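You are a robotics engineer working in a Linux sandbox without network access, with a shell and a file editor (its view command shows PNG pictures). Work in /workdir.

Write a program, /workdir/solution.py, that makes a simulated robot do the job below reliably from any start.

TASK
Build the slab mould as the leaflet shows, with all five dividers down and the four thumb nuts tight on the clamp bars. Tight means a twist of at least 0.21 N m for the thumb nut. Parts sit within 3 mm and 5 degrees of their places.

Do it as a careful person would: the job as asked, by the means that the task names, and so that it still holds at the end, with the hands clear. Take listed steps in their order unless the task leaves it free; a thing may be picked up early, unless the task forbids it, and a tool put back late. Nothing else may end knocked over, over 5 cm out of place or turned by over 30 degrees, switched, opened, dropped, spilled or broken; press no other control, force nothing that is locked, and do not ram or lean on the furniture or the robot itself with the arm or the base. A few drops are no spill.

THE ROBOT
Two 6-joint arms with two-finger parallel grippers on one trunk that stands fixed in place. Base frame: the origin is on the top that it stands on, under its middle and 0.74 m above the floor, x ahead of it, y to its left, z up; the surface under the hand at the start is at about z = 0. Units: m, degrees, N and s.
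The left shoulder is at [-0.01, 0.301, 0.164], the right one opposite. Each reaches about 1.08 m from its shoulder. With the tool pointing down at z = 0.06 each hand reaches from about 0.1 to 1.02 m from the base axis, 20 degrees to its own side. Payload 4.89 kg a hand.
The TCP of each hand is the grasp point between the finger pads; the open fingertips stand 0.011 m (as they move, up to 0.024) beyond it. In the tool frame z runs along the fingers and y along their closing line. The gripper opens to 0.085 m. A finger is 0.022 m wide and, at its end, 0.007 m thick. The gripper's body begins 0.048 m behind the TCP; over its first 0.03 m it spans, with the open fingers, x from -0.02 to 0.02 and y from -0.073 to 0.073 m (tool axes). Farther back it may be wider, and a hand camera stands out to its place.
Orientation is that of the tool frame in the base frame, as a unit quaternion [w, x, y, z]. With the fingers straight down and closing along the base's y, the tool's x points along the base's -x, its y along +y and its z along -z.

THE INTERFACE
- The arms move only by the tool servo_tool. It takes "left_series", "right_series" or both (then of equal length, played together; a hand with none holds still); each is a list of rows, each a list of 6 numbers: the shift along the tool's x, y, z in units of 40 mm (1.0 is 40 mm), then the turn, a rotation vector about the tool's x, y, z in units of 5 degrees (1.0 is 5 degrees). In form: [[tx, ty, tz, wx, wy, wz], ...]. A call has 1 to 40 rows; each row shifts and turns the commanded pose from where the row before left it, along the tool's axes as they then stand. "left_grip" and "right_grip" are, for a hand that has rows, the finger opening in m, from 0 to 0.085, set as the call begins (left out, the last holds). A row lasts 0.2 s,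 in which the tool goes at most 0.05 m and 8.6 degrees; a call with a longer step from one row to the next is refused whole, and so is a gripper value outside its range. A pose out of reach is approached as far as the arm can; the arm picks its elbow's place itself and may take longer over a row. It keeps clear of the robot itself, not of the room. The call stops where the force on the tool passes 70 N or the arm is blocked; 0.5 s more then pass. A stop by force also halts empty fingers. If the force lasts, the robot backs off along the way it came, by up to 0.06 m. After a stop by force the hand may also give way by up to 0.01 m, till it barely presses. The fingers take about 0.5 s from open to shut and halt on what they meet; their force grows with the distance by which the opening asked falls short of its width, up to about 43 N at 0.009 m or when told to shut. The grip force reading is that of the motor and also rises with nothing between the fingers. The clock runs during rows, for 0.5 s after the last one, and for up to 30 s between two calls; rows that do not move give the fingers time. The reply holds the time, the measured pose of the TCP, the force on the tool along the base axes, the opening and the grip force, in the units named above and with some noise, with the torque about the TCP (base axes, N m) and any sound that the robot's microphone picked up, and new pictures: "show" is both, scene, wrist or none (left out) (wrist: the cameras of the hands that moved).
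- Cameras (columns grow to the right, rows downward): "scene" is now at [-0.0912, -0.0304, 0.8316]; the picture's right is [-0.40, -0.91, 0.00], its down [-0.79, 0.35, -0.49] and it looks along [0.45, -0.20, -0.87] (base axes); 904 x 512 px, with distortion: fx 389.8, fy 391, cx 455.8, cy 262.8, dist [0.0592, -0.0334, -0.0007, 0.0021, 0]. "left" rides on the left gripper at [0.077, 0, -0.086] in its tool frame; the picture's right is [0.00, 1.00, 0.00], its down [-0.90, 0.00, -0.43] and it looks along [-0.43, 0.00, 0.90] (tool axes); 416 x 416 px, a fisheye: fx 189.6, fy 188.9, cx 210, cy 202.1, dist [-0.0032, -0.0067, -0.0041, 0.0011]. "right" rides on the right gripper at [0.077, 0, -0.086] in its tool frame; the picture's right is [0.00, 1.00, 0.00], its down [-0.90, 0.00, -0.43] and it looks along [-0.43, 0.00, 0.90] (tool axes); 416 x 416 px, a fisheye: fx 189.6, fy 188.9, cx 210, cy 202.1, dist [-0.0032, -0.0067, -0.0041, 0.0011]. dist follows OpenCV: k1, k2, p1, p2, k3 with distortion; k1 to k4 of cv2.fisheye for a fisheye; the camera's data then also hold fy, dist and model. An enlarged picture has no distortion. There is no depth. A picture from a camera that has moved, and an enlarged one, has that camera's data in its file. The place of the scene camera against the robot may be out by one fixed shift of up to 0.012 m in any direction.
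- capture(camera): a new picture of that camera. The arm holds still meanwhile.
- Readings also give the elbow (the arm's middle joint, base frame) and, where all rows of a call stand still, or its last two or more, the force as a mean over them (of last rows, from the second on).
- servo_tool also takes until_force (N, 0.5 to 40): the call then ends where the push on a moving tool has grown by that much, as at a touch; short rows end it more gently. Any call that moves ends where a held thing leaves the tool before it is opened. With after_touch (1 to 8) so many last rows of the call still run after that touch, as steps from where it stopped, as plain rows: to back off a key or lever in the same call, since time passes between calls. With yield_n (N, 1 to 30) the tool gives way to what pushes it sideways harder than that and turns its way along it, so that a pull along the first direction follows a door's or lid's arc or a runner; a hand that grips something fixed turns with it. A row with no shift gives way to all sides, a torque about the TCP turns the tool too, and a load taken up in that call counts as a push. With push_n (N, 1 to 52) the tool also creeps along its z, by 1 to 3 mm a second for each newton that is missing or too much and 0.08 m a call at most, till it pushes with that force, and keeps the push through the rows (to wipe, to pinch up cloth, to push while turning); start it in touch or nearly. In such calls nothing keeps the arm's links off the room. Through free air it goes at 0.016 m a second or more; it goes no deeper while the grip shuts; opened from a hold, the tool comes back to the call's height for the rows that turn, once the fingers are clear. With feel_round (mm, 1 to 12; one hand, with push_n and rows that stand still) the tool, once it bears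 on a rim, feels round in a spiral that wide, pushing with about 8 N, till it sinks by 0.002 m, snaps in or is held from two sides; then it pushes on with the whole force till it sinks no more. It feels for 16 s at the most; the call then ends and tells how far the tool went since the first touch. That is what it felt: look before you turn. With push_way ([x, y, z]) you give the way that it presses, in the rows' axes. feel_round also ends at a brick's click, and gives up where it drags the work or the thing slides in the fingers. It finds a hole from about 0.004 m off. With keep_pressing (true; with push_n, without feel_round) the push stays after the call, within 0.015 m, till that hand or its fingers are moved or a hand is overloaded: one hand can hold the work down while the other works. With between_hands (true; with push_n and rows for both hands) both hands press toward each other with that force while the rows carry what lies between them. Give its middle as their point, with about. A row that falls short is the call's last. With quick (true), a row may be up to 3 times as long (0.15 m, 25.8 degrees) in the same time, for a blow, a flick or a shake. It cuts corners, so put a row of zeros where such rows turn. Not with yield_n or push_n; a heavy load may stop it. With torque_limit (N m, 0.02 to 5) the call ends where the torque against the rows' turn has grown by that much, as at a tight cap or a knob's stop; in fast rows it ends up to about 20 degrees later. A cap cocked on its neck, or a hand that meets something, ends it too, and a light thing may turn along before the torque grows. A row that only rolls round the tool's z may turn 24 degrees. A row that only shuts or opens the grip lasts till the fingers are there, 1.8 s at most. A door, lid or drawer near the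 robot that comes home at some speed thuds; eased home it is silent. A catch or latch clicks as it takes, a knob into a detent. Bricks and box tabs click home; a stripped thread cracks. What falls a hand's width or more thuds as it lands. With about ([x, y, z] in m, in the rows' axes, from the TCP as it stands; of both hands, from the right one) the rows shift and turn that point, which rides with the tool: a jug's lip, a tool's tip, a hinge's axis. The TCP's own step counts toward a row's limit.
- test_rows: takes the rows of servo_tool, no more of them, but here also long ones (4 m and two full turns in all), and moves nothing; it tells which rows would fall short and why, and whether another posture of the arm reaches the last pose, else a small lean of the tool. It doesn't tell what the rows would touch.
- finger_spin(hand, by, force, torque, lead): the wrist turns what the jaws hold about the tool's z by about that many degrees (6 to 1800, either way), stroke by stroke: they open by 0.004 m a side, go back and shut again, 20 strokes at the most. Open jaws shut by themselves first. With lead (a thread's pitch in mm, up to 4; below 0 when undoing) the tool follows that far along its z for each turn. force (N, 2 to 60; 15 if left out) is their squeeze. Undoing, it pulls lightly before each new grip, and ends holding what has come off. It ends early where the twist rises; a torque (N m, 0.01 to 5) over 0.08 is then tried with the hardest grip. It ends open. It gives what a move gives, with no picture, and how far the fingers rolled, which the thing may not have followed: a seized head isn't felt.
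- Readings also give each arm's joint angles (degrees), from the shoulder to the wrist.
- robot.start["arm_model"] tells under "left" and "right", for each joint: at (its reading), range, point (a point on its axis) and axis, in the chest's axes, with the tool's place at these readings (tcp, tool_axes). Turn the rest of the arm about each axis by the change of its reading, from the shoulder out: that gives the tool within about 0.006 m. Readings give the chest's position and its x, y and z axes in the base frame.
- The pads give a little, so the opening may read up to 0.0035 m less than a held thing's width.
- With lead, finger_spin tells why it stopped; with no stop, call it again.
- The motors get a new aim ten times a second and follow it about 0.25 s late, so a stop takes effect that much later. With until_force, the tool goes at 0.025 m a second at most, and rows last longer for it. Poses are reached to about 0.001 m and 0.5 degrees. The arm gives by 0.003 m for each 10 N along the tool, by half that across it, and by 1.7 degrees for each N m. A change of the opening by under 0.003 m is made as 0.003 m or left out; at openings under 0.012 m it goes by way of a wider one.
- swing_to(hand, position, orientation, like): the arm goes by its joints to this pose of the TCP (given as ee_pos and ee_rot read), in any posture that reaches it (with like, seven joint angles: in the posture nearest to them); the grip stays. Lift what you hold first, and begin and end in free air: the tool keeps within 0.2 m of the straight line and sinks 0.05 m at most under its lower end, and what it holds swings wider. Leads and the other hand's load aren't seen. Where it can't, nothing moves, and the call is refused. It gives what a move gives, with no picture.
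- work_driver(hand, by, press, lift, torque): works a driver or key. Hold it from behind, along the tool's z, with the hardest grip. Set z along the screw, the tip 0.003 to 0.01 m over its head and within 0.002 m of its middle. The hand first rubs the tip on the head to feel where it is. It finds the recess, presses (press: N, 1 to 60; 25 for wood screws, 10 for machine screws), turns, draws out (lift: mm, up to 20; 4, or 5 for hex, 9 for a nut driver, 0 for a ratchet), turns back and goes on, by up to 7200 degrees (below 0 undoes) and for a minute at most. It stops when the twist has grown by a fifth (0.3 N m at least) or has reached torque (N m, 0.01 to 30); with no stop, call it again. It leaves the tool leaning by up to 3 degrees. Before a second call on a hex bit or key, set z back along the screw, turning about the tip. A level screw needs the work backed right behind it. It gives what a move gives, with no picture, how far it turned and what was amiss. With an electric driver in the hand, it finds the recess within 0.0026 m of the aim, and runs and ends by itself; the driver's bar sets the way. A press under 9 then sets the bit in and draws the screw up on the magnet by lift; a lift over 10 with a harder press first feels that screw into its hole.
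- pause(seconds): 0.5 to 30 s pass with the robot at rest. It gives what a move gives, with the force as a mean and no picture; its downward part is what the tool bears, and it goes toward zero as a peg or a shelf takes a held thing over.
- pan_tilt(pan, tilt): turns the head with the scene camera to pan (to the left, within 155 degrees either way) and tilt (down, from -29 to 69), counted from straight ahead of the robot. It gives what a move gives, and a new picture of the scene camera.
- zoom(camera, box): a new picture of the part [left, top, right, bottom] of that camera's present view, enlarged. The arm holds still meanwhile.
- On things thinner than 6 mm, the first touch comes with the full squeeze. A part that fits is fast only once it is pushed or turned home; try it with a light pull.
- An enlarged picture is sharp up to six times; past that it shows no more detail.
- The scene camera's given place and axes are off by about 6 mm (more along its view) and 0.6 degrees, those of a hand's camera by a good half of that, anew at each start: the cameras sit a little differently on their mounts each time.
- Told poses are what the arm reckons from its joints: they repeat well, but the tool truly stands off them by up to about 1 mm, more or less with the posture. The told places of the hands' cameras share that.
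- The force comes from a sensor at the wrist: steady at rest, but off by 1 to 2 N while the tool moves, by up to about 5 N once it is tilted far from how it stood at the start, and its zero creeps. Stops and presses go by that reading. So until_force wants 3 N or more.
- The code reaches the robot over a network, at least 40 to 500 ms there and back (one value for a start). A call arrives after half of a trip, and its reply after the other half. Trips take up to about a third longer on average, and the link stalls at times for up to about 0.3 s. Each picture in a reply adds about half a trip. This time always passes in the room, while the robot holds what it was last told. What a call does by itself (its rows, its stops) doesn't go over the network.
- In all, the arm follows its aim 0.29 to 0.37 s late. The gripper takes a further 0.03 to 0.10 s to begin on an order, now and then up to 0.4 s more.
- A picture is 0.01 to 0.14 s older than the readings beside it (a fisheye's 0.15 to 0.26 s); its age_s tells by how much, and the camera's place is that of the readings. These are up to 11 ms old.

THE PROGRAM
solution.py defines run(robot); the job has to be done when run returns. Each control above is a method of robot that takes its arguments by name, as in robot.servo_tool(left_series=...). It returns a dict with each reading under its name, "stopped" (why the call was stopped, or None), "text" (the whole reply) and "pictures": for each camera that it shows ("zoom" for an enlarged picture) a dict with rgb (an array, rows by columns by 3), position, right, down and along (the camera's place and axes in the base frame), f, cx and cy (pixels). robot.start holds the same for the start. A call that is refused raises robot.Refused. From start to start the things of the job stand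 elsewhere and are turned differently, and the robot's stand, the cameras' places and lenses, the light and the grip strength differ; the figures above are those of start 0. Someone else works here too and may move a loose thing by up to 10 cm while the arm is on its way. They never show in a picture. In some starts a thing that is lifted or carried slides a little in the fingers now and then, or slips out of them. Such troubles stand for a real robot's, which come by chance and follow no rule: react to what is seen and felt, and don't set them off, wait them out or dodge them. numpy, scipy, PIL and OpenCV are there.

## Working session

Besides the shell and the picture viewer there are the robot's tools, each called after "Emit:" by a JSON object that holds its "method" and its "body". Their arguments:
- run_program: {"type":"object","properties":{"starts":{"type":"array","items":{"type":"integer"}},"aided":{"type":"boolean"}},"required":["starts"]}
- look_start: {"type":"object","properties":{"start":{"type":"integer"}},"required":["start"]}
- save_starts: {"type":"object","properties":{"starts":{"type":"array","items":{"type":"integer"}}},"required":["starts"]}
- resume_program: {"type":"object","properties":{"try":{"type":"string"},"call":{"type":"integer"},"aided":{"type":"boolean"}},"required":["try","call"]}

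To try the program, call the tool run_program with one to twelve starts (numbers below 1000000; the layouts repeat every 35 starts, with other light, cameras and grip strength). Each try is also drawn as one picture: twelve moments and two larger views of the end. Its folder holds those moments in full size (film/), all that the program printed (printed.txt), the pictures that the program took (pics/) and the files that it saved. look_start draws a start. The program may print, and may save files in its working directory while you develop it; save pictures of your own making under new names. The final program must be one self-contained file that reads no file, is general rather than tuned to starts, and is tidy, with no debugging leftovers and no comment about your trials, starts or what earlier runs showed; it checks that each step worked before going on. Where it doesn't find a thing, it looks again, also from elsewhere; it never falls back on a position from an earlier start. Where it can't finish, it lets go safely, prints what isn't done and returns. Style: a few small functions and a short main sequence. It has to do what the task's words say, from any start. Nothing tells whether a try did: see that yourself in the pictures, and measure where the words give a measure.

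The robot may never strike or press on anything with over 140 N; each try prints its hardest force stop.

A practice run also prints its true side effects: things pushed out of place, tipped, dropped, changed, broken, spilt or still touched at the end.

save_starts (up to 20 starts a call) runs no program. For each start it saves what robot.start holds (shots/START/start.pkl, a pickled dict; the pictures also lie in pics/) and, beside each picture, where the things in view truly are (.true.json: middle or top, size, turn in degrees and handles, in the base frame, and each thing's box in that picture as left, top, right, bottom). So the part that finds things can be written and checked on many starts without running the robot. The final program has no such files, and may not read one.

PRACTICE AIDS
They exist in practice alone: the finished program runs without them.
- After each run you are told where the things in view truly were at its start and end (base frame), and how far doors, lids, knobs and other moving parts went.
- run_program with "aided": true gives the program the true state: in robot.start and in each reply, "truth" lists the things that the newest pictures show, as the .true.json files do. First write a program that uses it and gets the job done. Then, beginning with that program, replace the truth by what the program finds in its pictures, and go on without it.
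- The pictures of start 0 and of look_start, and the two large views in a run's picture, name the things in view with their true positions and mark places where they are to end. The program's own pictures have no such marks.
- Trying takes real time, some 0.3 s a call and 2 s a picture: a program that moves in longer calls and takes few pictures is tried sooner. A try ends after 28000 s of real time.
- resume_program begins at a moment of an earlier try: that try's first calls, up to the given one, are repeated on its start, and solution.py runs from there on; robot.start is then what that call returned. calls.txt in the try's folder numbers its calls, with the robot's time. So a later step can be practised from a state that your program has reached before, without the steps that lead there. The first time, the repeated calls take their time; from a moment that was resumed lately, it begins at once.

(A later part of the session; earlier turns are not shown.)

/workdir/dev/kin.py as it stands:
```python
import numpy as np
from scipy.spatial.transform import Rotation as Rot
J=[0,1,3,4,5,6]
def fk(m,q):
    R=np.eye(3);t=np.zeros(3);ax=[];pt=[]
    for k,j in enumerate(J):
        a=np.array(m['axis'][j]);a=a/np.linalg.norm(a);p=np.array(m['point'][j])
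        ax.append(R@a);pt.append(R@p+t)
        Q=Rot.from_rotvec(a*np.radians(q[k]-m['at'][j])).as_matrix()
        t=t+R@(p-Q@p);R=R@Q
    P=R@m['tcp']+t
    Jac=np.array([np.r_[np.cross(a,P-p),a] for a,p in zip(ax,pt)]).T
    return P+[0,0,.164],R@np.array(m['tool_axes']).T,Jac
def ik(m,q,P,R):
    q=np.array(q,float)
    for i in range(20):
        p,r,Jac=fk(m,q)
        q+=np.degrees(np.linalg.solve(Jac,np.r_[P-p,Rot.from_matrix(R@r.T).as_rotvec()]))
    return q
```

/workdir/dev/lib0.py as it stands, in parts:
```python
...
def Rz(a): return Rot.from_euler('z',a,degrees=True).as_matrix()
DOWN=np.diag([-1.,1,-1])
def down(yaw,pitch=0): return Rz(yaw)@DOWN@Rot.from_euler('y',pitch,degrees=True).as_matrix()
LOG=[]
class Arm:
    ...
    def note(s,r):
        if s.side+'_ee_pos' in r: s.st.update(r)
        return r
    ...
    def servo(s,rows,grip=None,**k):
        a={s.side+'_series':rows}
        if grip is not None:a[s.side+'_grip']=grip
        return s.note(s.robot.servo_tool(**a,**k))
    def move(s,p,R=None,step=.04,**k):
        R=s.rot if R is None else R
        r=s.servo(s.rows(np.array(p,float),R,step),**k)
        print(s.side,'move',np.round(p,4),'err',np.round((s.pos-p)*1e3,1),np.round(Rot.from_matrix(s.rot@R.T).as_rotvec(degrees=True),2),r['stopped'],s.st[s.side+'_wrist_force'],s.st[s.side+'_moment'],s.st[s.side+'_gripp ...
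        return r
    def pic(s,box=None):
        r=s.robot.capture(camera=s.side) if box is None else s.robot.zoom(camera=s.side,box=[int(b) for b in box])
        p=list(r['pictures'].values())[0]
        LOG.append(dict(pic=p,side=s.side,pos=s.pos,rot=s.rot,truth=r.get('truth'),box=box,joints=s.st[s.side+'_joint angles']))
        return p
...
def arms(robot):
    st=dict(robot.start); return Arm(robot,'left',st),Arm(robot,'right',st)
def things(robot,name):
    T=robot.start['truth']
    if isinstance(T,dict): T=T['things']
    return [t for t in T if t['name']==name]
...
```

```bash
cd /workdir; cat > dev/a1.py <<'E'
import pickle,glob,sys
from kin import *
np.set_printoptions(linewidth=250,suppress=True,precision=2)
out,st=pickle.load(open(glob.glob(f'/workdir/runs/{sys.argv[1]}*/o.pkl')[0],'rb'))
m=st['arm_model']['right'];q0=np.array(m['at'])[J]
P,R,_=fk(m,q0);off=np.array(st['right_ee_pos'])-P
p=st['pictures']['right'];M=R.T@np.array([p['right'],p['down'],p['along']]).T
qc=qa=q0;Q=[]
for o in out:
    for r in o['rows']:
        P=P+R@np.array(r[:3])*.04;R=R@Rot.from_rotvec(np.array(r[3:])*5,degrees=True).as_matrix()
    qc2=ik(m,qc,P,R);qa2=ik(m,qa,o['pos']-off,o['cam']@M.T)
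    print('dcmd',qc2-qc,'dact',qa2-qa,'err',qa2-qc2)
    qc,qa=qc2,qa2;Q.append(qa)
Q=np.array(Q)[:23]
for j in range(6):
    ss=np.linspace(.08,.7,20000);sc=np.abs(np.exp(2j*np.pi*Q[:,j][None]/ss[:,None]).mean(1));print(j,ss[sc.argmax()],sc.max())
E
python3 dev/a1.py 008
```

```text
dcmd [0. 0. 0. 0. 0. 0.] dact [ 0.01 -0.01  0.01  0.   -0.    0.01] err [ 0.01 -0.01  0.01  0.   -0.    0.01]
dcmd [44.96  1.44 16.37 12.12  7.2  38.82] dact [45.    1.35 16.46 12.06  7.24 38.76] err [ 0.05 -0.1   0.1  -0.05  0.04 -0.04]
dcmd [ -3.12  -3.62  -4.89  -6.74 -15.    10.9 ] dact [ -3.22  -3.59  -4.94  -6.7  -15.15  10.81] err [-0.06 -0.07  0.04 -0.01 -0.11 -0.13]
dcmd [ -2.92   2.87  -5.11  -4.32  12.92 -11.09] dact [ -3.06   2.71  -5.01  -4.31  12.82 -11.04] err [-0.2  -0.23  0.15 -0.   -0.21 -0.08]
dcmd [ 8.63 -4.55 13.75 11.37  0.6   6.65] dact [ 8.65 -4.33 13.59 11.13  0.65  6.58] err [-0.18 -0.01 -0.01 -0.25 -0.17 -0.15]
dcmd [-11.81  -2.28 -12.89 -14.42 -13.22 -12.24] dact [-11.76  -2.39 -12.86 -14.3  -13.15 -12.12] err [-0.13 -0.12  0.01 -0.13 -0.1  -0.03]
dcmd [ 3.15  2.62 11.84 17.26  3.99  8.78] dact [ 3.27  2.58 11.89 17.31  4.06  8.95] err [-0.   -0.16  0.06 -0.07 -0.03  0.14]
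dcmd [ 13.23   1.89 -13.4  -12.99   5.33  13.13] dact [ 13.17   1.75 -13.2  -12.69   5.18  12.85] err [-0.06 -0.3   0.26  0.23 -0.18 -0.14]
dcmd [-16.43  -8.42  14.15  11.39  -8.06 -20.85] dact [-16.34  -8.22  13.91  11.2   -7.84 -20.47] err [ 0.03 -0.09  0.03  0.04  0.04  0.24]
dcmd [ 17.4    6.2  -11.8  -16.65   8.05  25.97] dact [ 17.25   6.09 -11.72 -16.62   7.94  25.83] err [-0.11 -0.2   0.1   0.07 -0.06  0.09]
dcmd [-20.01 -12.05  13.44  12.65  -6.53 -19.79] dact [-19.94 -12.06  13.4   12.45  -6.49 -20.05] err [-0.05 -0.21  0.05 -0.14 -0.02 -0.17]
dcmd [ 3.97  4.76  2.96  6.69  3.37 -5.81] dact [ 3.95  4.91  2.82  6.51  3.38 -5.63] err [-0.06 -0.06 -0.09 -0.32 -0.    0.02]
dcmd [ 20.26   9.62 -10.69  -7.85   6.82  16.21] dact [ 20.44   9.53 -10.46  -7.35   6.85  16.22] err [ 0.12 -0.15  0.13  0.18  0.02  0.03]
dcmd [-4.75  0.82 -2.45 -0.38 -4.76 -5.93] dact [-4.84  0.81 -2.48 -0.43 -4.82 -5.78] err [ 0.03 -0.15  0.1   0.13 -0.04  0.18]
dcmd [-10.16   1.    -4.    -1.21  -0.67  -7.07] dact [-10.31   0.89  -3.99  -1.36  -0.78  -7.53] err [-0.12 -0.26  0.11 -0.02 -0.15 -0.28]
dcmd [  1.23 -11.56   9.33   4.97  -6.21   2.83] dact [  1.31 -11.32   9.16   4.78  -6.15   2.89] err [-0.04 -0.01 -0.06 -0.21 -0.1  -0.22]
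dcmd [ 2.42 19.98 -5.4   1.01 -0.3  -1.84] dact [ 2.59 20.04 -5.38  1.11 -0.14 -1.4 ] err [ 0.13  0.05 -0.04 -0.12  0.06  0.22]
dcmd [  3.63 -18.14   0.34  -9.02   1.41  15.29] dact [  3.32 -18.19   0.41  -9.08   1.12  14.91] err [-0.18 -0.01  0.03 -0.18 -0.23 -0.16]
dcmd [  0.29  11.72   2.06  13.16   4.8  -10.92] dact [  0.48  11.66   2.13  13.42   4.94 -10.72] err [ 0.01 -0.07  0.1   0.09 -0.09  0.04]
dcmd [  4.68  -7.15  -2.22 -16.62   5.99  19.62] dact [  4.82  -7.2   -2.22 -16.55   6.13  19.75] err [ 0.15 -0.13  0.11  0.16  0.04  0.16]
dcmd [-7.28  7.79 -9.65 -2.95 -0.37 -8.  ] dact [-7.38  7.91 -9.85 -3.26 -0.44 -8.09] err [ 0.05 -0.02 -0.08 -0.15 -0.02  0.08]
dcmd [ -5.01 -14.96  10.45   6.59  -5.94  -8.21] dact [ -5.13 -14.93  10.5    6.54  -6.07  -8.19] err [-0.07  0.01 -0.04 -0.19 -0.15  0.1 ]
dcmd [-1.46 13.1   3.82 11.56  3.97 -6.42] dact [-1.52 12.81  4.05 11.82  3.88 -6.47] err [-0.13 -0.27  0.19  0.07 -0.23  0.04]
dcmd [-0.04  0.04 -0.22 -0.56 -0.12  0.13] dact [-0.15  0.2  -0.4  -0.64 -0.23 -0.15] err [-0.23 -0.11  0.01 -0.02 -0.34 -0.24]
dcmd [ 0.01  0.04 -0.11 -0.49  0.09 -0.39] dact [ 0.29 -0.    0.01 -0.22  0.45 -0.2 ] err [ 0.05 -0.16  0.13  0.26  0.02 -0.05]
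dcmd [ 0.49  0.14 -0.26 -0.07  0.37  0.88] dact [ 0.54  0.26 -0.4  -0.42  0.41  1.07] err [ 0.1  -0.03 -0.01 -0.09  0.06  0.14]
dcmd [ 0.07  0.05 -0.15  0.15  0.2   0.3 ] dact [-0.01 -0.01 -0.02  0.4   0.24 -0.03] err [ 0.02 -0.1   0.12  0.15  0.1  -0.19]
dcmd [-0.55 -0.49  0.5   0.22 -0.5  -0.64] dact [-0.39 -0.48  0.49  0.26 -0.43 -0.41] err [ 0.17 -0.09  0.12  0.2   0.17  0.04]
dcmd [ 0.08 -0.09  0.26  0.46 -0.21  0.5 ] dact [-0.2  -0.17  0.15  0.21 -0.44  0.32] err [-0.11 -0.16  0.   -0.05 -0.06 -0.14]
dcmd [ 0.45 -0.14  0.08  0.09  0.6   0.06] dact [ 0.62 -0.02  0.11  0.29  0.66  0.13] err [ 0.06 -0.05  0.03  0.14  0.   -0.06]
dcmd [ 0.52  0.38 -0.28 -0.49  0.5   0.86] dact [ 0.22  0.38 -0.36 -0.72  0.2   0.71] err [-0.24 -0.05 -0.04 -0.08 -0.3  -0.21]
dcmd [ 0.03 -0.05 -0.2  -0.53  0.18 -0.35] dact [ 0.25 -0.07 -0.12 -0.4   0.43 -0.23] err [-0.03 -0.07  0.04  0.05 -0.04 -0.09]
dcmd [ 0.28 -0.04  0.16  0.46  0.11  0.29] dact [ 0.32 -0.04  0.14  0.5   0.22  0.35] err [ 0.01 -0.08  0.03  0.09  0.07 -0.03]
dcmd [-0.13 -0.36  0.59  0.83  0.14  0.15] dact [ 0.02 -0.27  0.45  0.56  0.23  0.5 ] err [ 0.17  0.01 -0.12 -0.18  0.16  0.32]
dcmd [-0.2  -0.22 -0.   -0.38 -0.39 -0.56] dact [-0.41 -0.23  0.08 -0.25 -0.66 -0.91] err [-0.03  0.   -0.03 -0.05 -0.11 -0.03]
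dcmd [-0.33 -0.12  0.28  0.22 -0.5  -0.04] dact [-0.35 -0.25  0.34  0.38 -0.43 -0.35] err [-0.05 -0.12  0.03  0.11 -0.04 -0.34]
dcmd [ 0.17 -0.13  0.01  0.35  0.3   0.01] dact [ 0.12 -0.13  0.05  0.36  0.25  0.12] err [-0.1  -0.12  0.07  0.12 -0.09 -0.23]
dcmd [ 0.19  0.26 -0.1  -0.38  0.28 -0.22] dact [ 0.08  0.32 -0.2  -0.59  0.18  0.09] err [-0.21 -0.06 -0.03 -0.09 -0.19  0.09]
dcmd [-0.13  0.19  0.04  0.24  0.16 -0.53] dact [-0.1   0.1   0.09  0.23  0.02 -0.61] err [-0.18 -0.15  0.01 -0.1  -0.33  0.01]
dcmd [-0.13 -0.11  0.15  0.05 -0.04  0.22] dact [-0.14 -0.06  0.24  0.18  0.01 -0.15] err [-0.19 -0.11  0.09  0.03 -0.28 -0.35]
dcmd [ 0.3   0.28 -0.3  -0.06  0.36  0.89] dact [ 0.56  0.29 -0.32  0.03  0.77  1.25] err [ 0.07 -0.09  0.08  0.12  0.13  0.01]
dcmd [ 0.17  0.49 -0.26 -0.16 -0.06  0.32] dact [ 0.12  0.51 -0.3  -0.23 -0.24  0.12] err [ 0.02 -0.08  0.04  0.05 -0.05 -0.19]
dcmd [ 0.52  0.02 -0.16 -0.08  0.4   0.3 ] dact [ 0.12  0.07 -0.21 -0.16 -0.02  0.13] err [-0.38 -0.04 -0.01 -0.04 -0.46 -0.37]
dcmd [ 0.07  0.07 -0.16 -0.55 -0.13 -0.39] dact [ 0.56  0.06 -0.04 -0.23  0.45  0.04] err [ 0.11 -0.05  0.11  0.28  0.12  0.06]
dcmd [-0.03  0.14 -0.04 -0.24 -0.24 -0.33] dact [-0.1   0.08 -0.04 -0.38 -0.26 -0.1 ] err [ 0.04 -0.11  0.11  0.13  0.11  0.29]
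dcmd [-0.37 -0.16  0.14  0.16 -0.44 -0.98] dact [-0.41 -0.09  0.03 -0.11 -0.5  -1.4 ] err [-0.01 -0.04  0.01 -0.13  0.05 -0.13]
dcmd [ 0.35  0.22 -0.39 -0.6   0.2   0.96] dact [ 0.23  0.02 -0.26 -0.32 -0.02  0.73] err [-0.13 -0.24  0.14  0.15 -0.18 -0.36]
dcmd [0.35 0.05 0.18 0.16 0.55 0.66] dact [ 0.24  0.09  0.1  -0.09  0.39  0.76] err [-0.24 -0.2   0.06 -0.1  -0.34 -0.26]
dcmd [ 0.17 -0.22  0.37  0.35  0.26  0.47] dact [0.38 0.04 0.21 0.39 0.67 0.41] err [-0.03  0.06 -0.1  -0.07  0.07 -0.32]
dcmd [-0.55 -0.32  0.14 -0.05 -0.48 -0.64] dact [-0.57 -0.5   0.38  0.25 -0.54 -0.44] err [-0.05 -0.12  0.14  0.24  0.01 -0.12]
dcmd [ 0.4   0.31 -0.41 -0.41  0.48  0.82] dact [ 0.37  0.32 -0.4  -0.42  0.4   0.88] err [-0.09 -0.11  0.15  0.23 -0.07 -0.06]
dcmd [ 0.25 -0.07 -0.18 -0.39  0.23  0.66] dact [ 0.37  0.05 -0.36 -0.64  0.39  0.89] err [ 0.03  0.02 -0.03 -0.02  0.09  0.18]
dcmd [ 0.04 -0.18  0.44  0.68 -0.14 -0.13] dact [-0.17 -0.13  0.24  0.36 -0.42 -0.18] err [-0.18  0.07 -0.23 -0.34 -0.2   0.12]
dcmd [-0.35 -0.11  0.03 -0.27 -0.46 -0.6 ] dact [ 0.1  -0.07  0.22  0.21  0.02 -0.42] err [ 0.27  0.11 -0.04  0.13  0.27  0.3 ]
dcmd [ 0.12  0.5  -0.39 -0.38 -0.07 -0.34] dact [ 0.02  0.35 -0.34 -0.38 -0.24 -0.49] err [ 0.17 -0.04  0.01  0.13  0.1   0.15]
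dcmd [ 0.09 -0.19  0.01 -0.04  0.22 -0.12] dact [-0.15 -0.19 -0.   -0.16  0.04 -0.15] err [-0.08 -0.04  0.    0.02 -0.07  0.12]
dcmd [-0.51 -0.69  0.52  0.33 -0.51 -0.09] dact [-0.41 -0.53  0.37  0.11 -0.43 -0.44] err [ 0.02  0.12 -0.15 -0.2  -0.   -0.23]
dcmd [ 0.14 -0.46  0.31  0.41  0.12  0.35] dact [-0.07 -0.59  0.4   0.46 -0.21  0.4 ] err [-0.2  -0.01 -0.06 -0.15 -0.33 -0.18]
dcmd [-0.27 -0.4   0.37  0.35 -0.47 -0.21] dact [-0.04 -0.65  0.54  0.57 -0.16 -0.03] err [ 0.03 -0.26  0.11  0.07 -0.02 -0.  ]
dcmd [-0.08  0.14  0.09  0.16 -0.42  0.16] dact [-0.02  0.5  -0.12 -0.09 -0.27  0.46] err [ 0.08  0.1  -0.1  -0.19  0.13  0.3 ]
dcmd [ 0.24  0.2   0.03  0.35  0.49 -0.09] dact [ 0.08 -0.05  0.18  0.59  0.28 -0.41] err [-0.07 -0.15  0.05  0.05 -0.08 -0.02]
dcmd [-0.12 -0.52  0.44  0.47 -0.24 -0.74] dact [-0.25 -0.41  0.33  0.21 -0.43 -0.76] err [-0.2  -0.04 -0.07 -0.2  -0.27 -0.05]
dcmd [-0.51 -0.24  0.37  0.25 -0.46 -0.65] dact [-0.52 -0.41  0.5   0.44 -0.43 -1.04] err [-0.21 -0.21  0.07 -0.02 -0.24 -0.44]
0 0.6592329616480823 0.5555677560698349
1 0.08830841542077104 0.6410887742523803
2 0.18035201760088004 0.5183588137263283
3 0.21798789939496976 0.49844188061140976
4 0.10979248962448122 0.5525749433273518
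5 0.09320666033301665 0.5445057798271905
```

```bash
cd /workdir; cat > dev/a2.py <<'E'
import pickle,glob,sys
from kin import *
np.set_printoptions(linewidth=250,suppress=True,precision=2,floatmode='fixed',sign=' ')
out,st=pickle.load(open(glob.glob(f'/workdir/runs/{sys.argv[1]}*/o.pkl')[0],'rb'))
m=st['arm_model']['right'];q0=np.array(m['at'])[J]
P,R,_=fk(m,q0);P=np.array(st['right_ee_pos'])
p=st['pictures']['right'];M=R.T@np.array([p['right'],p['down'],p['along']]).T
Pa,Ra=P,R
F=Rot.from_euler('z',23,degrees=True).as_matrix()
rv=lambda A:Rot.from_matrix(A).as_rotvec(degrees=True)
D=[];W=[]
for i,o in enumerate(out):
    P0,R0=P,R
    for r in o['rows']:
        P=P+R@np.array(r[:3])*.04;R=R@Rot.from_rotvec(np.array(r[3:])*5,degrees=True).as_matrix()
    Pb,Rb=o['pos'],o['cam']@M.T
    if i>12 and i<50:print('dact',F@(Pb-Pa)*1e3,F@rv(Rb@Ra.T),'err',F@(Pb-P)*1e3,F@rv(Rb@R.T),'settle',(o['pos']-o['pos0'])*1e3)
    if i>22:D.append((Pb-Pa)*1e3);W.append(rv(Rb@Ra.T))
    Pa,Ra=Pb,Rb
A=np.array([o['pos'] for o in out])*1e3
for nm,X,rng in(('dP',np.array(D),(.6,1.6)),('dW',np.array(W),(.3,.7)),('P',A[23:],(.6,1.6))):
    best=[]
    for a in np.arange(-90,90,.5):
        x=X[:,0]*np.cos(np.radians(a))+X[:,1]*np.sin(np.radians(a))
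        ss=np.linspace(*rng,300);sc=np.abs(np.exp(2j*np.pi*x[None]/ss[:,None]).mean(1));best.append((round(sc.max(),2),a,round(ss[sc.argmax()],3)))
    print(nm,np.array(sorted(best)[::-1][:8]).tolist())
E
python3 dev/a2.py 008
```

```text
dact [ 22.21   9.86  14.10] [ 4.45  2.65  0.69] err [-0.44  0.09  0.26] [ 0.14 -0.12 -0.15] settle [-0.10  0.20  0.10]
dact [ 65.64 -25.91  26.00] [ 1.73 -0.88 -2.80] err [-0.75 -0.47  0.63] [ 0.20 -0.04  0.16] settle [-0.30  0.20 -0.30]
dact [-59.49   5.27  -5.40] [ 8.79 -2.88 -1.26] err [-0.54 -0.05  0.21] [ 0.01  0.13  0.19] settle [ 0.30 -0.10  0.20]
dact [ 38.04  40.91 -69.50] [-6.74 11.58  3.97] err [-0.80  0.16 -0.17] [-0.15  0.08 -0.08] settle [ 0.20  0.60 -0.10]
dact [-71.68 -30.75  87.30] [  2.46  -6.94 -11.46] err [-0.35 -0.21 -0.45] [ 0.08  0.28 -0.01] settle [ 0.50  0.10 -0.10]
dact [ 61.78  22.09 -61.40] [-4.12 -3.15 11.06] err [-0.55  0.15 -0.25] [ 0.11  0.01 -0.03] settle [-0.10  0.00  0.20]
dact [-62.75 -47.71  34.60] [ -9.15   0.52 -14.67] err [-0.66  0.18 -0.01] [ 0.08 -0.18 -0.01] settle [ 0.10  0.10  0.00]
dact [ 74.87   7.88  31.60] [-0.19  2.49  0.57] err [-0.52  0.12  0.59] [-0.01  0.04 -0.03] settle [-0.30  0.20 -0.10]
dact [-35.05 -23.89   2.60] [10.84 -5.87  2.91] err [-0.54  0.04 -0.12] [ 0.05  0.22 -0.15] settle [ 0.20  0.10 -0.10]
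dact [ 57.99   2.35 -83.00] [-5.95  2.73  4.87] err [-0.86 -0.18  0.11] [ 0.27 -0.03 -0.17] settle [-0.30  0.00  0.20]
dact [ 0.15  0.17  1.00] [ 0.01  0.51 -0.01] err [ 0.21  0.16  0.47] [ 0.34  0.09 -0.01] settle [ 0.10  0.00  0.10]
dact [-1.36 -0.90 -0.30] [-0.51  0.01  0.51] err [-0.04  0.18  0.27] [ 0.11 -0.26  0.10] settle [ 0.00  0.00  0.00]
dact [-0.82  1.17  1.20] [-0.50 -0.01 -0.52] err [-0.63  0.03  0.18] [-0.07  0.00 -0.04] settle [-0.10  0.10  0.00]
dact [ 2.10 -0.09  0.90] [-0.01 -0.49  0.03] err [-0.04 -0.38 -0.15] [-0.03 -0.14  0.21] settle [ 0.00  0.10  0.10]
dact [-1.15 -1.14 -0.90] [ 0.50  0.00  0.01] err [-0.42  0.12 -0.08] [-0.07 -0.23  0.13] settle [-0.10 -0.10 -0.10]
dact [-0.09  0.72  0.00] [ 0.50 -0.02 -0.53] err [ 0.04 -0.42  0.83] [ 0.10 -0.06  0.02] settle [ 0.00 -0.10  0.00]
dact [-1.05  0.42 -0.10] [-0.49 -0.49  0.50] err [ 0.05  0.40  0.25] [ 0.07 -0.14  0.12] settle [ 0.00  0.10  0.00]
dact [-1.08 -0.02 -0.40] [-0.51  0.51 -0.48] err [ 0.39  0.01  0.39] [ 0.26  0.15 -0.04] settle [ 0.10  0.00  0.10]
dact [-1.19 -1.05  0.90] [-0.48  0.00  0.49] err [-0.09 -0.01  0.13] [ 0.07 -0.04  0.06] settle [ 0.00  0.00 -0.10]
dact [ 0.07  1.12  0.00] [-0.00 -0.49 -0.02] err [ 0.18 -0.12  0.43] [ 0.01 -0.15  0.05] settle [ 0.10 -0.10  0.00]
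dact [-0.20 -1.06 -1.10] [-0.02 -0.49 -0.47] err [-0.47  0.09  0.66] [-0.17 -0.04 -0.15] settle [ 0.00  0.00  0.00]
dact [-1.04 -0.11  0.00] [ 0.51  0.48  0.48] err [-0.07  0.26  0.13] [ 0.09  0.07 -0.01] settle [ 0.00  0.10  0.00]
dact [ 0.08 -0.18 -0.90] [ 0.51 -0.02 -0.01] err [ 0.33 -0.01  0.63] [ 0.12 -0.13  0.28] settle [ 0.00 -0.10  0.00]
dact [ 0.95  0.08  1.00] [-0.02 -0.51  0.00] err [ 0.27 -0.10  0.31] [ 0.16 -0.09  0.12] settle [ 0.00  0.00  0.00]
dact [-0.86 -0.80 -1.10] [-0.49  0.53 -0.01] err [ 0.38 -0.28  0.43] [ 0.17  0.08 -0.30] settle [ 0.00  0.10  0.00]
dact [ 0.97 -0.24 -0.90] [-0.01 -0.00  0.51] err [-0.36  0.22  0.56] [ 0.32  0.11 -0.20] settle [-0.10  0.00  0.10]
dact [-0.02 -0.98 -1.30] [-0.01  0.00  0.01] err [-0.14 -0.00 -0.17] [ 0.26  0.11  0.15] settle [ 0.00  0.00  0.00]
dact [ 1.07  0.56  1.20] [-0.64 -0.51 -0.67] err [-0.08 -0.23  0.17] [-0.05 -0.18  0.06] settle [-0.30 -0.80 -0.20]
dact [ 0.13  2.01 -1.00] [ 0.01  0.49 -0.01] err [-0.29  0.21  0.21] [ 0.08 -0.04  0.21] settle [ 0.00 -0.10  0.00]
dact [ 0.06  0.89  1.10] [ 0.01  0.01 -0.01] err [ 0.70  0.04  0.11] [ 0.41  0.24 -0.03] settle [ 0.00 -0.10  0.00]
dact [-2.22  0.36 -0.20] [-0.51 -0.01  0.53] err [ 0.18  0.21 -0.09] [-0.00 -0.26  0.05] settle [ 0.10  0.00  0.00]
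dact [-1.26 -0.10 -0.90] [ 0.02  0.51 -0.01] err [-0.17 -0.33 -0.03] [-0.03 -0.19 -0.25] settle [ 0.00  0.00  0.00]
dact [ 0.21 -0.24 -0.10] [ 0.41  0.42  0.96] err [-0.44 -0.50 -0.02] [-0.09  0.08  0.13] settle [ 0.00  0.00  0.00]
dact [-0.82  1.17  1.50] [-0.02  0.01 -0.50] err [-0.15 -0.07  0.46] [ 0.28 -0.10  0.22] settle [ 0.00 -0.10  0.00]
dact [-1.13 -0.92 -1.40] [-0.48 -0.00 -0.50] err [-0.43 -0.22  0.43] [ 0.32  0.15  0.00] settle [-0.10  0.00  0.00]
dact [-0.04 -0.67 -1.10] [-0.52 -0.48  0.01] err [ 0.63 -0.21  0.36] [-0.08  0.02  0.29] settle [ 0.00  0.10  0.10]
dact [-0.03 -1.21  0.00] [ 0.65 -0.02 -0.16] err [ 0.30 -0.26 -0.09] [ 0.09 -0.18  0.07] settle [ 0.10 -0.10  0.10]
dP [[0.72, -25.5, 1.102], [0.72, -26.0, 1.102], [0.72, -26.5, 1.098], [0.72, -27.0, 1.098], [0.71, -24.0, 1.108], [0.71, -24.5, 1.105], [0.71, -25.0, 1.105], [0.71, -27.5, 1.095]]
dW [[0.98, 66.5, 0.499], [0.98, 66.0, 0.499], [0.98, 65.5, 0.501], [0.97, 67.5, 0.499], [0.97, 67.0, 0.499], [0.97, 65.0, 0.501], [0.97, 64.5, 0.501], [0.96, 68.0, 0.499]]
P [[0.63, -25.5, 1.068], [0.63, -26.0, 1.068], [0.63, -26.5, 1.072], [0.63, -27.0, 1.072], [0.63, -27.5, 1.068], [0.63, -28.0, 1.068], [0.62, -24.5, 1.068], [0.62, -25.0, 1.068]]
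```

```bash
cd /workdir; cat dev/lib0.py > solution.py; cat >> solution.py <<'E'
np.set_printoptions(linewidth=250,suppress=True,precision=2,floatmode='fixed',sign=' ')
def camR(p): return np.array([p['right'],p['down'],p['along']]).T
def run(robot):
    L,R=arms(robot)
    L.move([.35,.3,.3],down(0))
    R.move([.35,-.2,.2],down(0));R.servo([[0]*6]*3)
    M=np.array(robot.start['arm_model']['right']['tool_axes'])@camR(robot.start['pictures']['right'])
    rng=np.random.default_rng(0)
    S={'p':R.pic(),'P':R.pos}
    F=Rz(-robot.start['head pan, tilt'][0])
    f=open('o.txt','w')
    def rep(tag,extra=''):
        p=R.pic();print(tag,F@(R.pos-S['P'])*1e3,F@Rot.from_matrix(camR(p)@camR(S['p']).T).as_rotvec(degrees=True),R.st['time_s'],extra,file=f);S.update(p=p,P=R.pos)
    row=lambda:[[*map(float,rng.uniform(-1.5,1.5,3)/40),*map(float,rng.uniform(-.6,.6,3)/5)],[0]*6]
    for k in({},dict(until_force=10),dict(yield_n=20),dict(quick=True),dict(about=[0,0,.1])):
        for i in range(4):R.servo(row(),**k);rep(list(k))
    for i in range(8):
        P=np.array([.35,-.2,.2])+rng.uniform(-.001,.001,3);Q=Rot.from_rotvec(rng.uniform(-.4,.4,3),degrees=True).as_matrix()@DOWN
        try:
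            R.note(robot.swing_to(hand='right',position=P.tolist(),orientation=Rot.from_matrix(Q).as_quat(scalar_first=True).tolist()))
        except robot.Refused as e: print(e,file=f)
        rep('swing');print('     err',(R.pos-P)*1e3,Rot.from_matrix(camR(S['p'])@M.T@Q.T).as_rotvec(degrees=True),file=f)
    for i in range(2):R.servo([[0]*6]);rep('zero')
    for i in range(2):R.servo([[0,0,.25,0,0,0],[0]*6]);rep('down')
    R.note(robot.pan_tilt(pan=10,tilt=60));rep('pan')
    for i in range(5):R.servo(row());rep('after pan')
    f.close()
E
```

```text
(no output)
```

Emit:
{"method": "run_program", "body": {"starts": [1], "aided": true}}

```text
start 1: the program ran to its end; ended at 52 s after 80 calls; force stops 0; side effects: none; picture: runs/009_start1/film.png
truly, at the start (base frame, m): slab mould base middle [0.303, -0.258, 0.046], turned 0.0 degrees; side board middle [0.336, -0.095, 0.025], turned -3.0 degrees; end board middle [0.362, 0.025, 0.025], turned 6.0 degrees; clamp bar middle [0.295, -0.671, 0.006], turned 5.0 degrees; side board middle [0.309, -0.03, 0.025], turned -178.0 degrees; end board middle [0.277, 0.066, 0.025], turned -178.0 degrees; clamp bar middle [0.246, -0.755, 0.006], turned -19.0 degrees; long divider middle [0.309, -0.476, 0.028], turned -23.0 degrees; long divider middle [0.296, -0.506, 0.028], turned -23.0 degrees; cross divider middle [0.283, -0.537, 0.028], turned -23.0 degrees; cross divider middle [0.271, -0.567, 0.028], turned -23.0 degrees; cross divider middle [0.258, -0.598, 0.028], turned -23.0 degrees; thumb nut middle [0.271, 0.107, 0.009], turned -100.0 degrees; thumb nut middle [0.657, -0.038, 0.009], turned 56.0 degrees; thumb nut middle [0.455, -0.532, 0.009], turned -155.0 degrees; thumb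 nut middle [0.477, -0.608, 0.009], turned -120.0 degrees
truly, at the end (base frame, m): slab mould base middle [0.303, -0.258, 0.046], turned 0.0 degrees; side board middle [0.336, -0.095, 0.025], turned -3.0 degrees; end board middle [0.362, 0.025, 0.025], turned 6.0 degrees; clamp bar middle [0.295, -0.671, 0.006], turned 5.0 degrees; side board middle [0.309, -0.03, 0.025], turned -178.0 degrees; end board middle [0.277, 0.066, 0.025], turned -178.0 degrees; clamp bar middle [0.246, -0.755, 0.006], turned -19.0 degrees; long divider middle [0.309, -0.476, 0.028], turned -23.0 degrees; long divider middle [0.296, -0.506, 0.028], turned -23.0 degrees; cross divider middle [0.283, -0.537, 0.028], turned -23.0 degrees; cross divider middle [0.271, -0.567, 0.028], turned -23.0 degrees; cross divider middle [0.258, -0.598, 0.028], turned -23.0 degrees; thumb nut middle [0.271, 0.107, 0.009], turned -100.0 degrees; thumb nut middle [0.657, -0.038, 0.009], turned 56.0 degrees; thumb nut middle [0.455, -0.532, 0.009], turned -155.0 degrees; thumb nut middle [0.477, -0.608, 0.009], turned -120.0 degrees
left move [ 0.35  0.30  0.30] err [-0.40 -1.20 -0.50] [-0.23 -0.11  0.00] None [-0.2, -0.4, -0.4] [0.06, -0.03, -0.03] 0.0852 2.5
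right move [ 0.35 -0.20  0.20] err [-0.30  0.00 -0.50] [-0.23  0.23  0.00] None [0.0, -0.5, 0.4] [0.07, -0.04, -0.02] 0.0852 4.5
```

```bash
cd /workdir; cat runs/009*/o.txt
```

```text
[] [ 0.00 -0.94  1.90] [-0.00  0.50 -0.51] 7.0 
[] [-0.88  1.22  0.20] [-0.50  0.01  0.49] 8.3 
[] [ 0.30 -2.17 -1.30] [ 0.01  0.49 -0.00] 9.6 
[] [ 0.77 -0.10  1.20] [ 0.50  0.50 -0.00] 10.8 
['until_force'] [ 0.17  0.11 -1.10] [-0.52  0.00 -0.48] 12.1 
['until_force'] [-1.05 -0.78  1.00] [-0.51 -0.00  0.49] 13.3 
['until_force'] [ 0.11  1.13 -1.20] [ 0.04  0.02 -0.01] 14.6 
['until_force'] [-0.17 -1.05  0.20] [-0.02 -0.52 -0.01] 15.8 
['yield_n'] [-0.18  1.78 -0.90] [ 0.01  0.51  0.53] 17.1 
['yield_n'] [ 1.30 -1.31  0.10] [ 0.01 -0.52  0.49] 18.3 
['yield_n'] [ 0.73  0.34  1.00] [-0.02  0.01 -0.02] 19.6 
['yield_n'] [ 0.03  1.08 -0.30] [ 0.02 -0.02 -0.49] 20.9 
['quick'] [-0.84  1.71  0.80] [ 0.36  0.34 -0.85] 22.2 
['quick'] [-1.00 -1.22 -1.20] [ 0.00  0.01  0.01] 23.4 
['quick'] [-0.08  1.25  0.20] [-0.02 -0.49 -0.50] 24.7 
['quick'] [-2.16  0.06  0.80] [-1.06  0.00 -0.51] 25.9 
['about'] [ 0.14  2.22 -1.00] [ 0.03 -0.01 -0.00] 27.2 
['about'] [-0.97 -0.14  1.20] [-0.03  0.01  0.00] 28.4 
['about'] [ 1.16  1.91 -1.30] [-0.01  0.52  0.51] 29.7 
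['about'] [-0.13 -0.91 -1.00] [ 0.51  0.47  0.41] 30.9 
swing [ 2.91 -4.43  1.80] [ 1.48 -1.88  0.03] 32.0 
     err [-0.09 -0.16 -0.13] [ 0.16 -0.02 -0.16]
swing [ 0.95  0.36 -1.70] [-0.51  0.02  0.50] 33.1 
     err [-0.18  0.05 -0.15] [-0.05  0.01  0.09]
swing [-0.05  0.08  0.00] [ 0.02 -0.00 -0.01] 34.2 
     err [-0.02 -0.52 -0.48] [-0.13 -0.19  0.03]
swing [ 0.08  0.05  1.00] [ 0.00  0.52 -0.52] 35.2 
     err [-0.22 -0.14 -0.01] [ 0.00  0.23 -0.10]
swing [-1.17  0.92 -1.00] [ 0.50 -0.50  0.50] 36.3 
     err [ 0.39  0.18  0.01] [-0.03 -0.12 -0.14]
swing [ 0.18 -1.78 -0.20] [ 0.02 -0.00  0.02] 37.4 
     err [ 0.38 -0.33 -0.26] [ 0.12 -0.01 -0.02]
swing [ 1.75  0.98  2.10] [-0.53  0.00 -0.01] 38.4 
     err [ 0.51  0.05  0.27] [ 0.15  0.19  0.19]
swing [-1.92  0.80 -0.10] [ 0.01 -0.03  0.00] 39.5 
     err [ 0.22  0.05  0.35] [-0.06  0.25 -0.16]
zero [ 0.05 -0.08  0.00] [ 0.00  0.01 -0.01] 40.5 
zero [ 0.00  0.00  0.00] [-0.00  0.00  0.00] 41.6 
down [  0.01   0.36 -10.30] [ 0.02 -0.00 -0.02] 42.8 
down [ -0.05   0.08 -10.30] [-0.02 -0.00  0.01] 44.0 
pan [ 0.00  0.00  0.10] [ 0.00 -0.00  0.00] 45.7 
after pan [-0.86 -0.89  0.90] [-0.03 -0.68  0.50] 47.0 
after pan [-1.41  0.18 -0.90] [-0.72  0.01 -0.01] 48.4 
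after pan [-0.24 -1.69  1.10] [-0.32  0.37  0.01] 49.6 
after pan [-0.89  0.86 -0.10] [-0.04 -0.70 -0.01] 50.9 
after pan [ 0.56 -0.71 -0.90] [ 0.36 -0.39 -0.01] 52.2 
```

```bash
cd /workdir; cat dev/lib0.py > solution.py; cat >> solution.py <<'E'
import re
def run(robot):
    L,R=arms(robot)
    L.move([.35,.2,.35],down(0));L.move([.3,.6,.35],down(30))
    R.move([.45,-.35,.3],down(0))
    f=open('o.txt','w')
    def test(A,way):
        rows=[];p,Q=A.pos,A.rot
        for P,Rt in way:
            w=Rot.from_matrix(Q.T@Rt).as_rotvec(degrees=True)
            rows.append([*map(float,Q.T@(np.array(P)-p)/.04),*map(float,w/5)]);p,Q=np.array(P),Rt
        return robot.test_rows(**{A.side+'_series':rows})['text']
    def short(t):
        m=re.search(r'row (\d+): ([^;]*); short by ([\d.]+)',t)
        return (m.group(1),m.group(2)[-12:],round(float(m.group(3))+.1,3)) if m else t[:60]
    for az in(0,-40,60):
        u=np.array([np.cos(np.radians(az)),np.sin(np.radians(az)),0])
        for z in(.015,.05,.09,.15,.22,.3,.4):
            b=np.array([.06,-.42,z])
            print(az,z,[short(test(R,[(b+.4*u,down(az+y/2)),(b+.35*u,down(az+y)),(b+.1*u,down(az+y))])) for y in((-170,-90,0,90) if az==0 else (0,))],file=f)
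    for z in(.015,.05,.09,.15,.22,.3):
        b=np.array([.06,-.42,z]);print('far',z,test(R,[(b+[.4,0,0],down(0)),(b+[1.1,0,0],down(0))]),file=f)
    for z in(.04,.15,.3):
        for y in(-90,0,90,180):print('pole',z,y,[short(test(R,[([.35,yy,z],down(y/2)),([.35,yy,z],down(y)),([0,yy,z],down(y))])) for yy in(0,.06,-.06,-.12)],file=f)
    f.close()
E
```

```text
(no output)
```

Emit:
{"method": "run_program", "body": {"starts": [26], "aided": true}}

```text
start 26: the program ran to its end; ended at 24 s after 99 calls; force stops 0; side effects: none; picture: runs/010_start26/film.png
truly, at the start (base frame, m): slab mould base middle [0.259, -0.466, 0.046], turned -92.0 degrees; side board middle [0.115, -0.257, 0.025], turned -178.0 degrees; end board middle [0.15, -0.145, 0.025], turned -13.0 degrees; clamp bar middle [0.276, -0.858, 0.006], turned -6.0 degrees; side board middle [0.396, -0.182, 0.025], turned -174.0 degrees; end board middle [0.379, -0.069, 0.025], turned -159.0 degrees; clamp bar middle [0.297, -0.927, 0.006], turned -7.0 degrees; long divider middle [0.29, -0.659, 0.028], turned 0.0 degrees; long divider middle [0.29, -0.692, 0.028], turned 0.0 degrees; cross divider middle [0.29, -0.725, 0.028], turned 0.0 degrees; cross divider middle [0.29, -0.758, 0.028], turned 0.0 degrees; cross divider middle [0.289, -0.791, 0.028], turned 0.0 degrees; thumb nut middle [0.176, -0.088, 0.009], turned 94.0 degrees; thumb nut middle [0.303, -0.275, 0.009], turned 65.0 degrees; thumb nut middle [0.585, -0.806, 0.009], turned 78.0 degrees; thumb nut middle [0.448, -0.823, 0.009], turned 119.0 degrees
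truly, at the end (base frame, m): slab mould base middle [0.259, -0.466, 0.046], turned -92.0 degrees; side board middle [0.115, -0.257, 0.025], turned -178.0 degrees; end board middle [0.15, -0.145, 0.025], turned -13.0 degrees; clamp bar middle [0.276, -0.858, 0.006], turned -6.0 degrees; side board middle [0.396, -0.182, 0.025], turned -174.0 degrees; end board middle [0.379, -0.069, 0.025], turned -159.0 degrees; clamp bar middle [0.297, -0.927, 0.006], turned -7.0 degrees; long divider middle [0.29, -0.659, 0.028], turned 0.0 degrees; long divider middle [0.29, -0.692, 0.028], turned 0.0 degrees; cross divider middle [0.29, -0.725, 0.028], turned 0.0 degrees; cross divider middle [0.29, -0.758, 0.028], turned 0.0 degrees; cross divider middle [0.289, -0.791, 0.028], turned 0.0 degrees; thumb nut middle [0.176, -0.088, 0.009], turned 94.0 degrees; thumb nut middle [0.303, -0.275, 0.009], turned 65.0 degrees; thumb nut middle [0.585, -0.806, 0.009], turned 78.0 degrees; thumb nut middle [0.448, -0.823, 0.009], turned 119.0 degrees
left move [0.35 0.2  0.35] err [ 0.4  0.3 -0.2] [-0.34  0.    0.11] None [0.2, -0.5, 0.0] [0.07, 0.02, 0.03] 0.0852 2.2
left move [0.3  0.6  0.35] err [1.5 0.2 2.2] [ 0.17 -0.19 -0.09] None [-0.3, -0.4, 0.1] [0.07, -0.05, 0.02] 0.0852 5.2
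right move [ 0.45 -0.35  0.3 ] err [-0.2  0.4  0. ] [0.   0.11 0.23] None [0.1, 0.2, -0.3] [-0.02, 0.01, -0.01] 0.0852 7.0
```

```bash
cd /workdir; cat runs/010*/o.txt; cat dev/lib0.py > solution.py; cat >> solution.py <<'E'
def run(robot):
    L,R=arms(robot)
    t0=time.time()
    b=things(robot,'slab mould base')[0]['centre']
    L.move([.40,.2,.38],down(0));L.move([.3,.6,.38],down(30))
    for i,y in enumerate((-.33,-.17,0,.17,.33,.48)):
        if b[1]+y>.3:continue
        R.move([.45 if i%2==0 else .38,b[1]+y,.38],down(0));R.servo([[0]*6])
        R.pic();R.pic([135,10,285,130]);R.pic([130,100,290,260])
    print('real',time.time()-t0)
    pickle.dump((LOG,robot.start),open('log.pkl','wb'))
E
```

```text
0 0.015 [('3', "robot's body", 0.259), ('3', "robot's body", 0.26), ('3', "robot's body", 0.259), ('3', "robot's body", 0.259)]
0 0.05 [('3', "robot's body", 0.231), ('3', "robot's body", 0.23), ('3', "robot's body", 0.23), ('3', "robot's body", 0.23)]
0 0.09 [('3', "robot's body", 0.2), ('3', "robot's body", 0.194), ('3', "robot's body", 0.198), ('3', "robot's body", 0.194)]
0 0.15 [('3', "robot's body", 0.198), ('3', "robot's body", 0.19), ('3', "robot's body", 0.191), ('3', "robot's body", 0.19)]
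0 0.22 [('3', "robot's body", 0.181), ('3', "robot's body", 0.173), ('3', "robot's body", 0.179), ('3', "robot's body", 0.173)]
0 0.3 [('3', "robot's body", 0.155), ('3', "robot's body", 0.155), ('3', "robot's body", 0.155), ('3', "robot's body", 0.155)]
0 0.4 [('3', 'this posture', 0.135), ('3', "robot's body", 0.15), ('3', "robot's body", 0.15), ('3', "robot's body", 0.15)]
-40 0.015 [('3', "robot's body", 0.26)]
-40 0.05 [('3', "robot's body", 0.231)]
-40 0.09 [('3', "robot's body", 0.198)]
-40 0.15 [('3', "robot's body", 0.193)]
-40 0.22 [('3', "robot's body", 0.18)]
-40 0.3 [('3', 'this posture', 0.136)]
-40 0.4 [('3', 'this posture', 0.136)]
60 0.015 [('3', "robot's body", 0.258)]
60 0.05 [('3', "robot's body", 0.229)]
60 0.09 [('3', "robot's body", 0.195)]
60 0.15 [('3', "robot's body", 0.19)]
60 0.22 [('3', "robot's body", 0.176)]
60 0.3 [('3', 'this posture', 0.134)]
60 0.4 [('3', 'this posture', 0.133)]
far 0.015 right hand would fall short: row 2 (row 2: joint 3 at its end (1 is at the shoulder); short by 0.178 m and 0.0 degrees; no clear posture reaches the last pose from here)
far 0.05 right hand would fall short: row 2 (row 2: joint 3 at its end (1 is at the shoulder); short by 0.182 m and 0.0 degrees; no clear posture reaches the last pose from here)
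far 0.09 right hand would fall short: row 2 (row 2: joint 3 at its end (1 is at the shoulder); short by 0.19 m and 0.0 degrees; no clear posture reaches the last pose from here)
far 0.15 right hand would fall short: row 2 (row 2: joint 3 at its end (1 is at the shoulder); short by 0.205 m and 0.0 degrees; no clear posture reaches the last pose from here)
far 0.22 right hand would fall short: row 2 (row 2: joint 3 at its end (1 is at the shoulder); short by 0.228 m and 0.0 degrees; no clear posture reaches the last pose from here)
far 0.3 right hand would fall short: row 2 (row 2: joint 3 at its end (1 is at the shoulder); short by 0.262 m and 0.0 degrees; no clear posture reaches the last pose from here)
pole 0.04 -90 [('3', "robot's body", 0.208), ('3', "robot's body", 0.165), ('3', "robot's body", 0.174), 'every row is in reach']
pole 0.04 0 [('3', "robot's body", 0.204), ('3', "robot's body", 0.161), ('3', "robot's body", 0.161), 'every row is in reach']
pole 0.04 90 [('3', "robot's body", 0.208), ('3', "robot's body", 0.165), ('3', "robot's body", 0.174), 'every row is in reach']
pole 0.04 180 [('3', "robot's body", 0.165), ('3', "robot's body", 0.161), ('3', "robot's body", 0.161), 'every row is in reach']
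pole 0.15 -90 [('3', "robot's body", 0.17), 'every row is in reach', 'every row is in reach', 'every row is in reach']
pole 0.15 0 [('3', "robot's body", 0.177), ('3', "robot's body", 0.115), ('3', "robot's body", 0.116), 'every row is in reach']
pole 0.15 90 [('3', "robot's body", 0.17), 'every row is in reach', 'every row is in reach', 'every row is in reach']
pole 0.15 180 [('3', "robot's body", 0.139), ('3', "robot's body", 0.115), ('3', "robot's body", 0.116), 'every row is in reach']
pole 0.3 -90 [('3', "robot's body", 0.135), ('3', 'he other arm', 0.278), 'every row is in reach', 'every row is in reach']
pole 0.3 0 [('3', "robot's body", 0.142), ('3', 'he other arm', 0.278), 'every row is in reach', 'every row is in reach']
pole 0.3 90 [('3', "robot's body", 0.135), ('3', 'he other arm', 0.278), 'every row is in reach', 'every row is in reach']
pole 0.3 180 [('3', "robot's body", 0.104), ('3', 'he other arm', 0.278), 'every row is in reach', 'every row is in reach']
```

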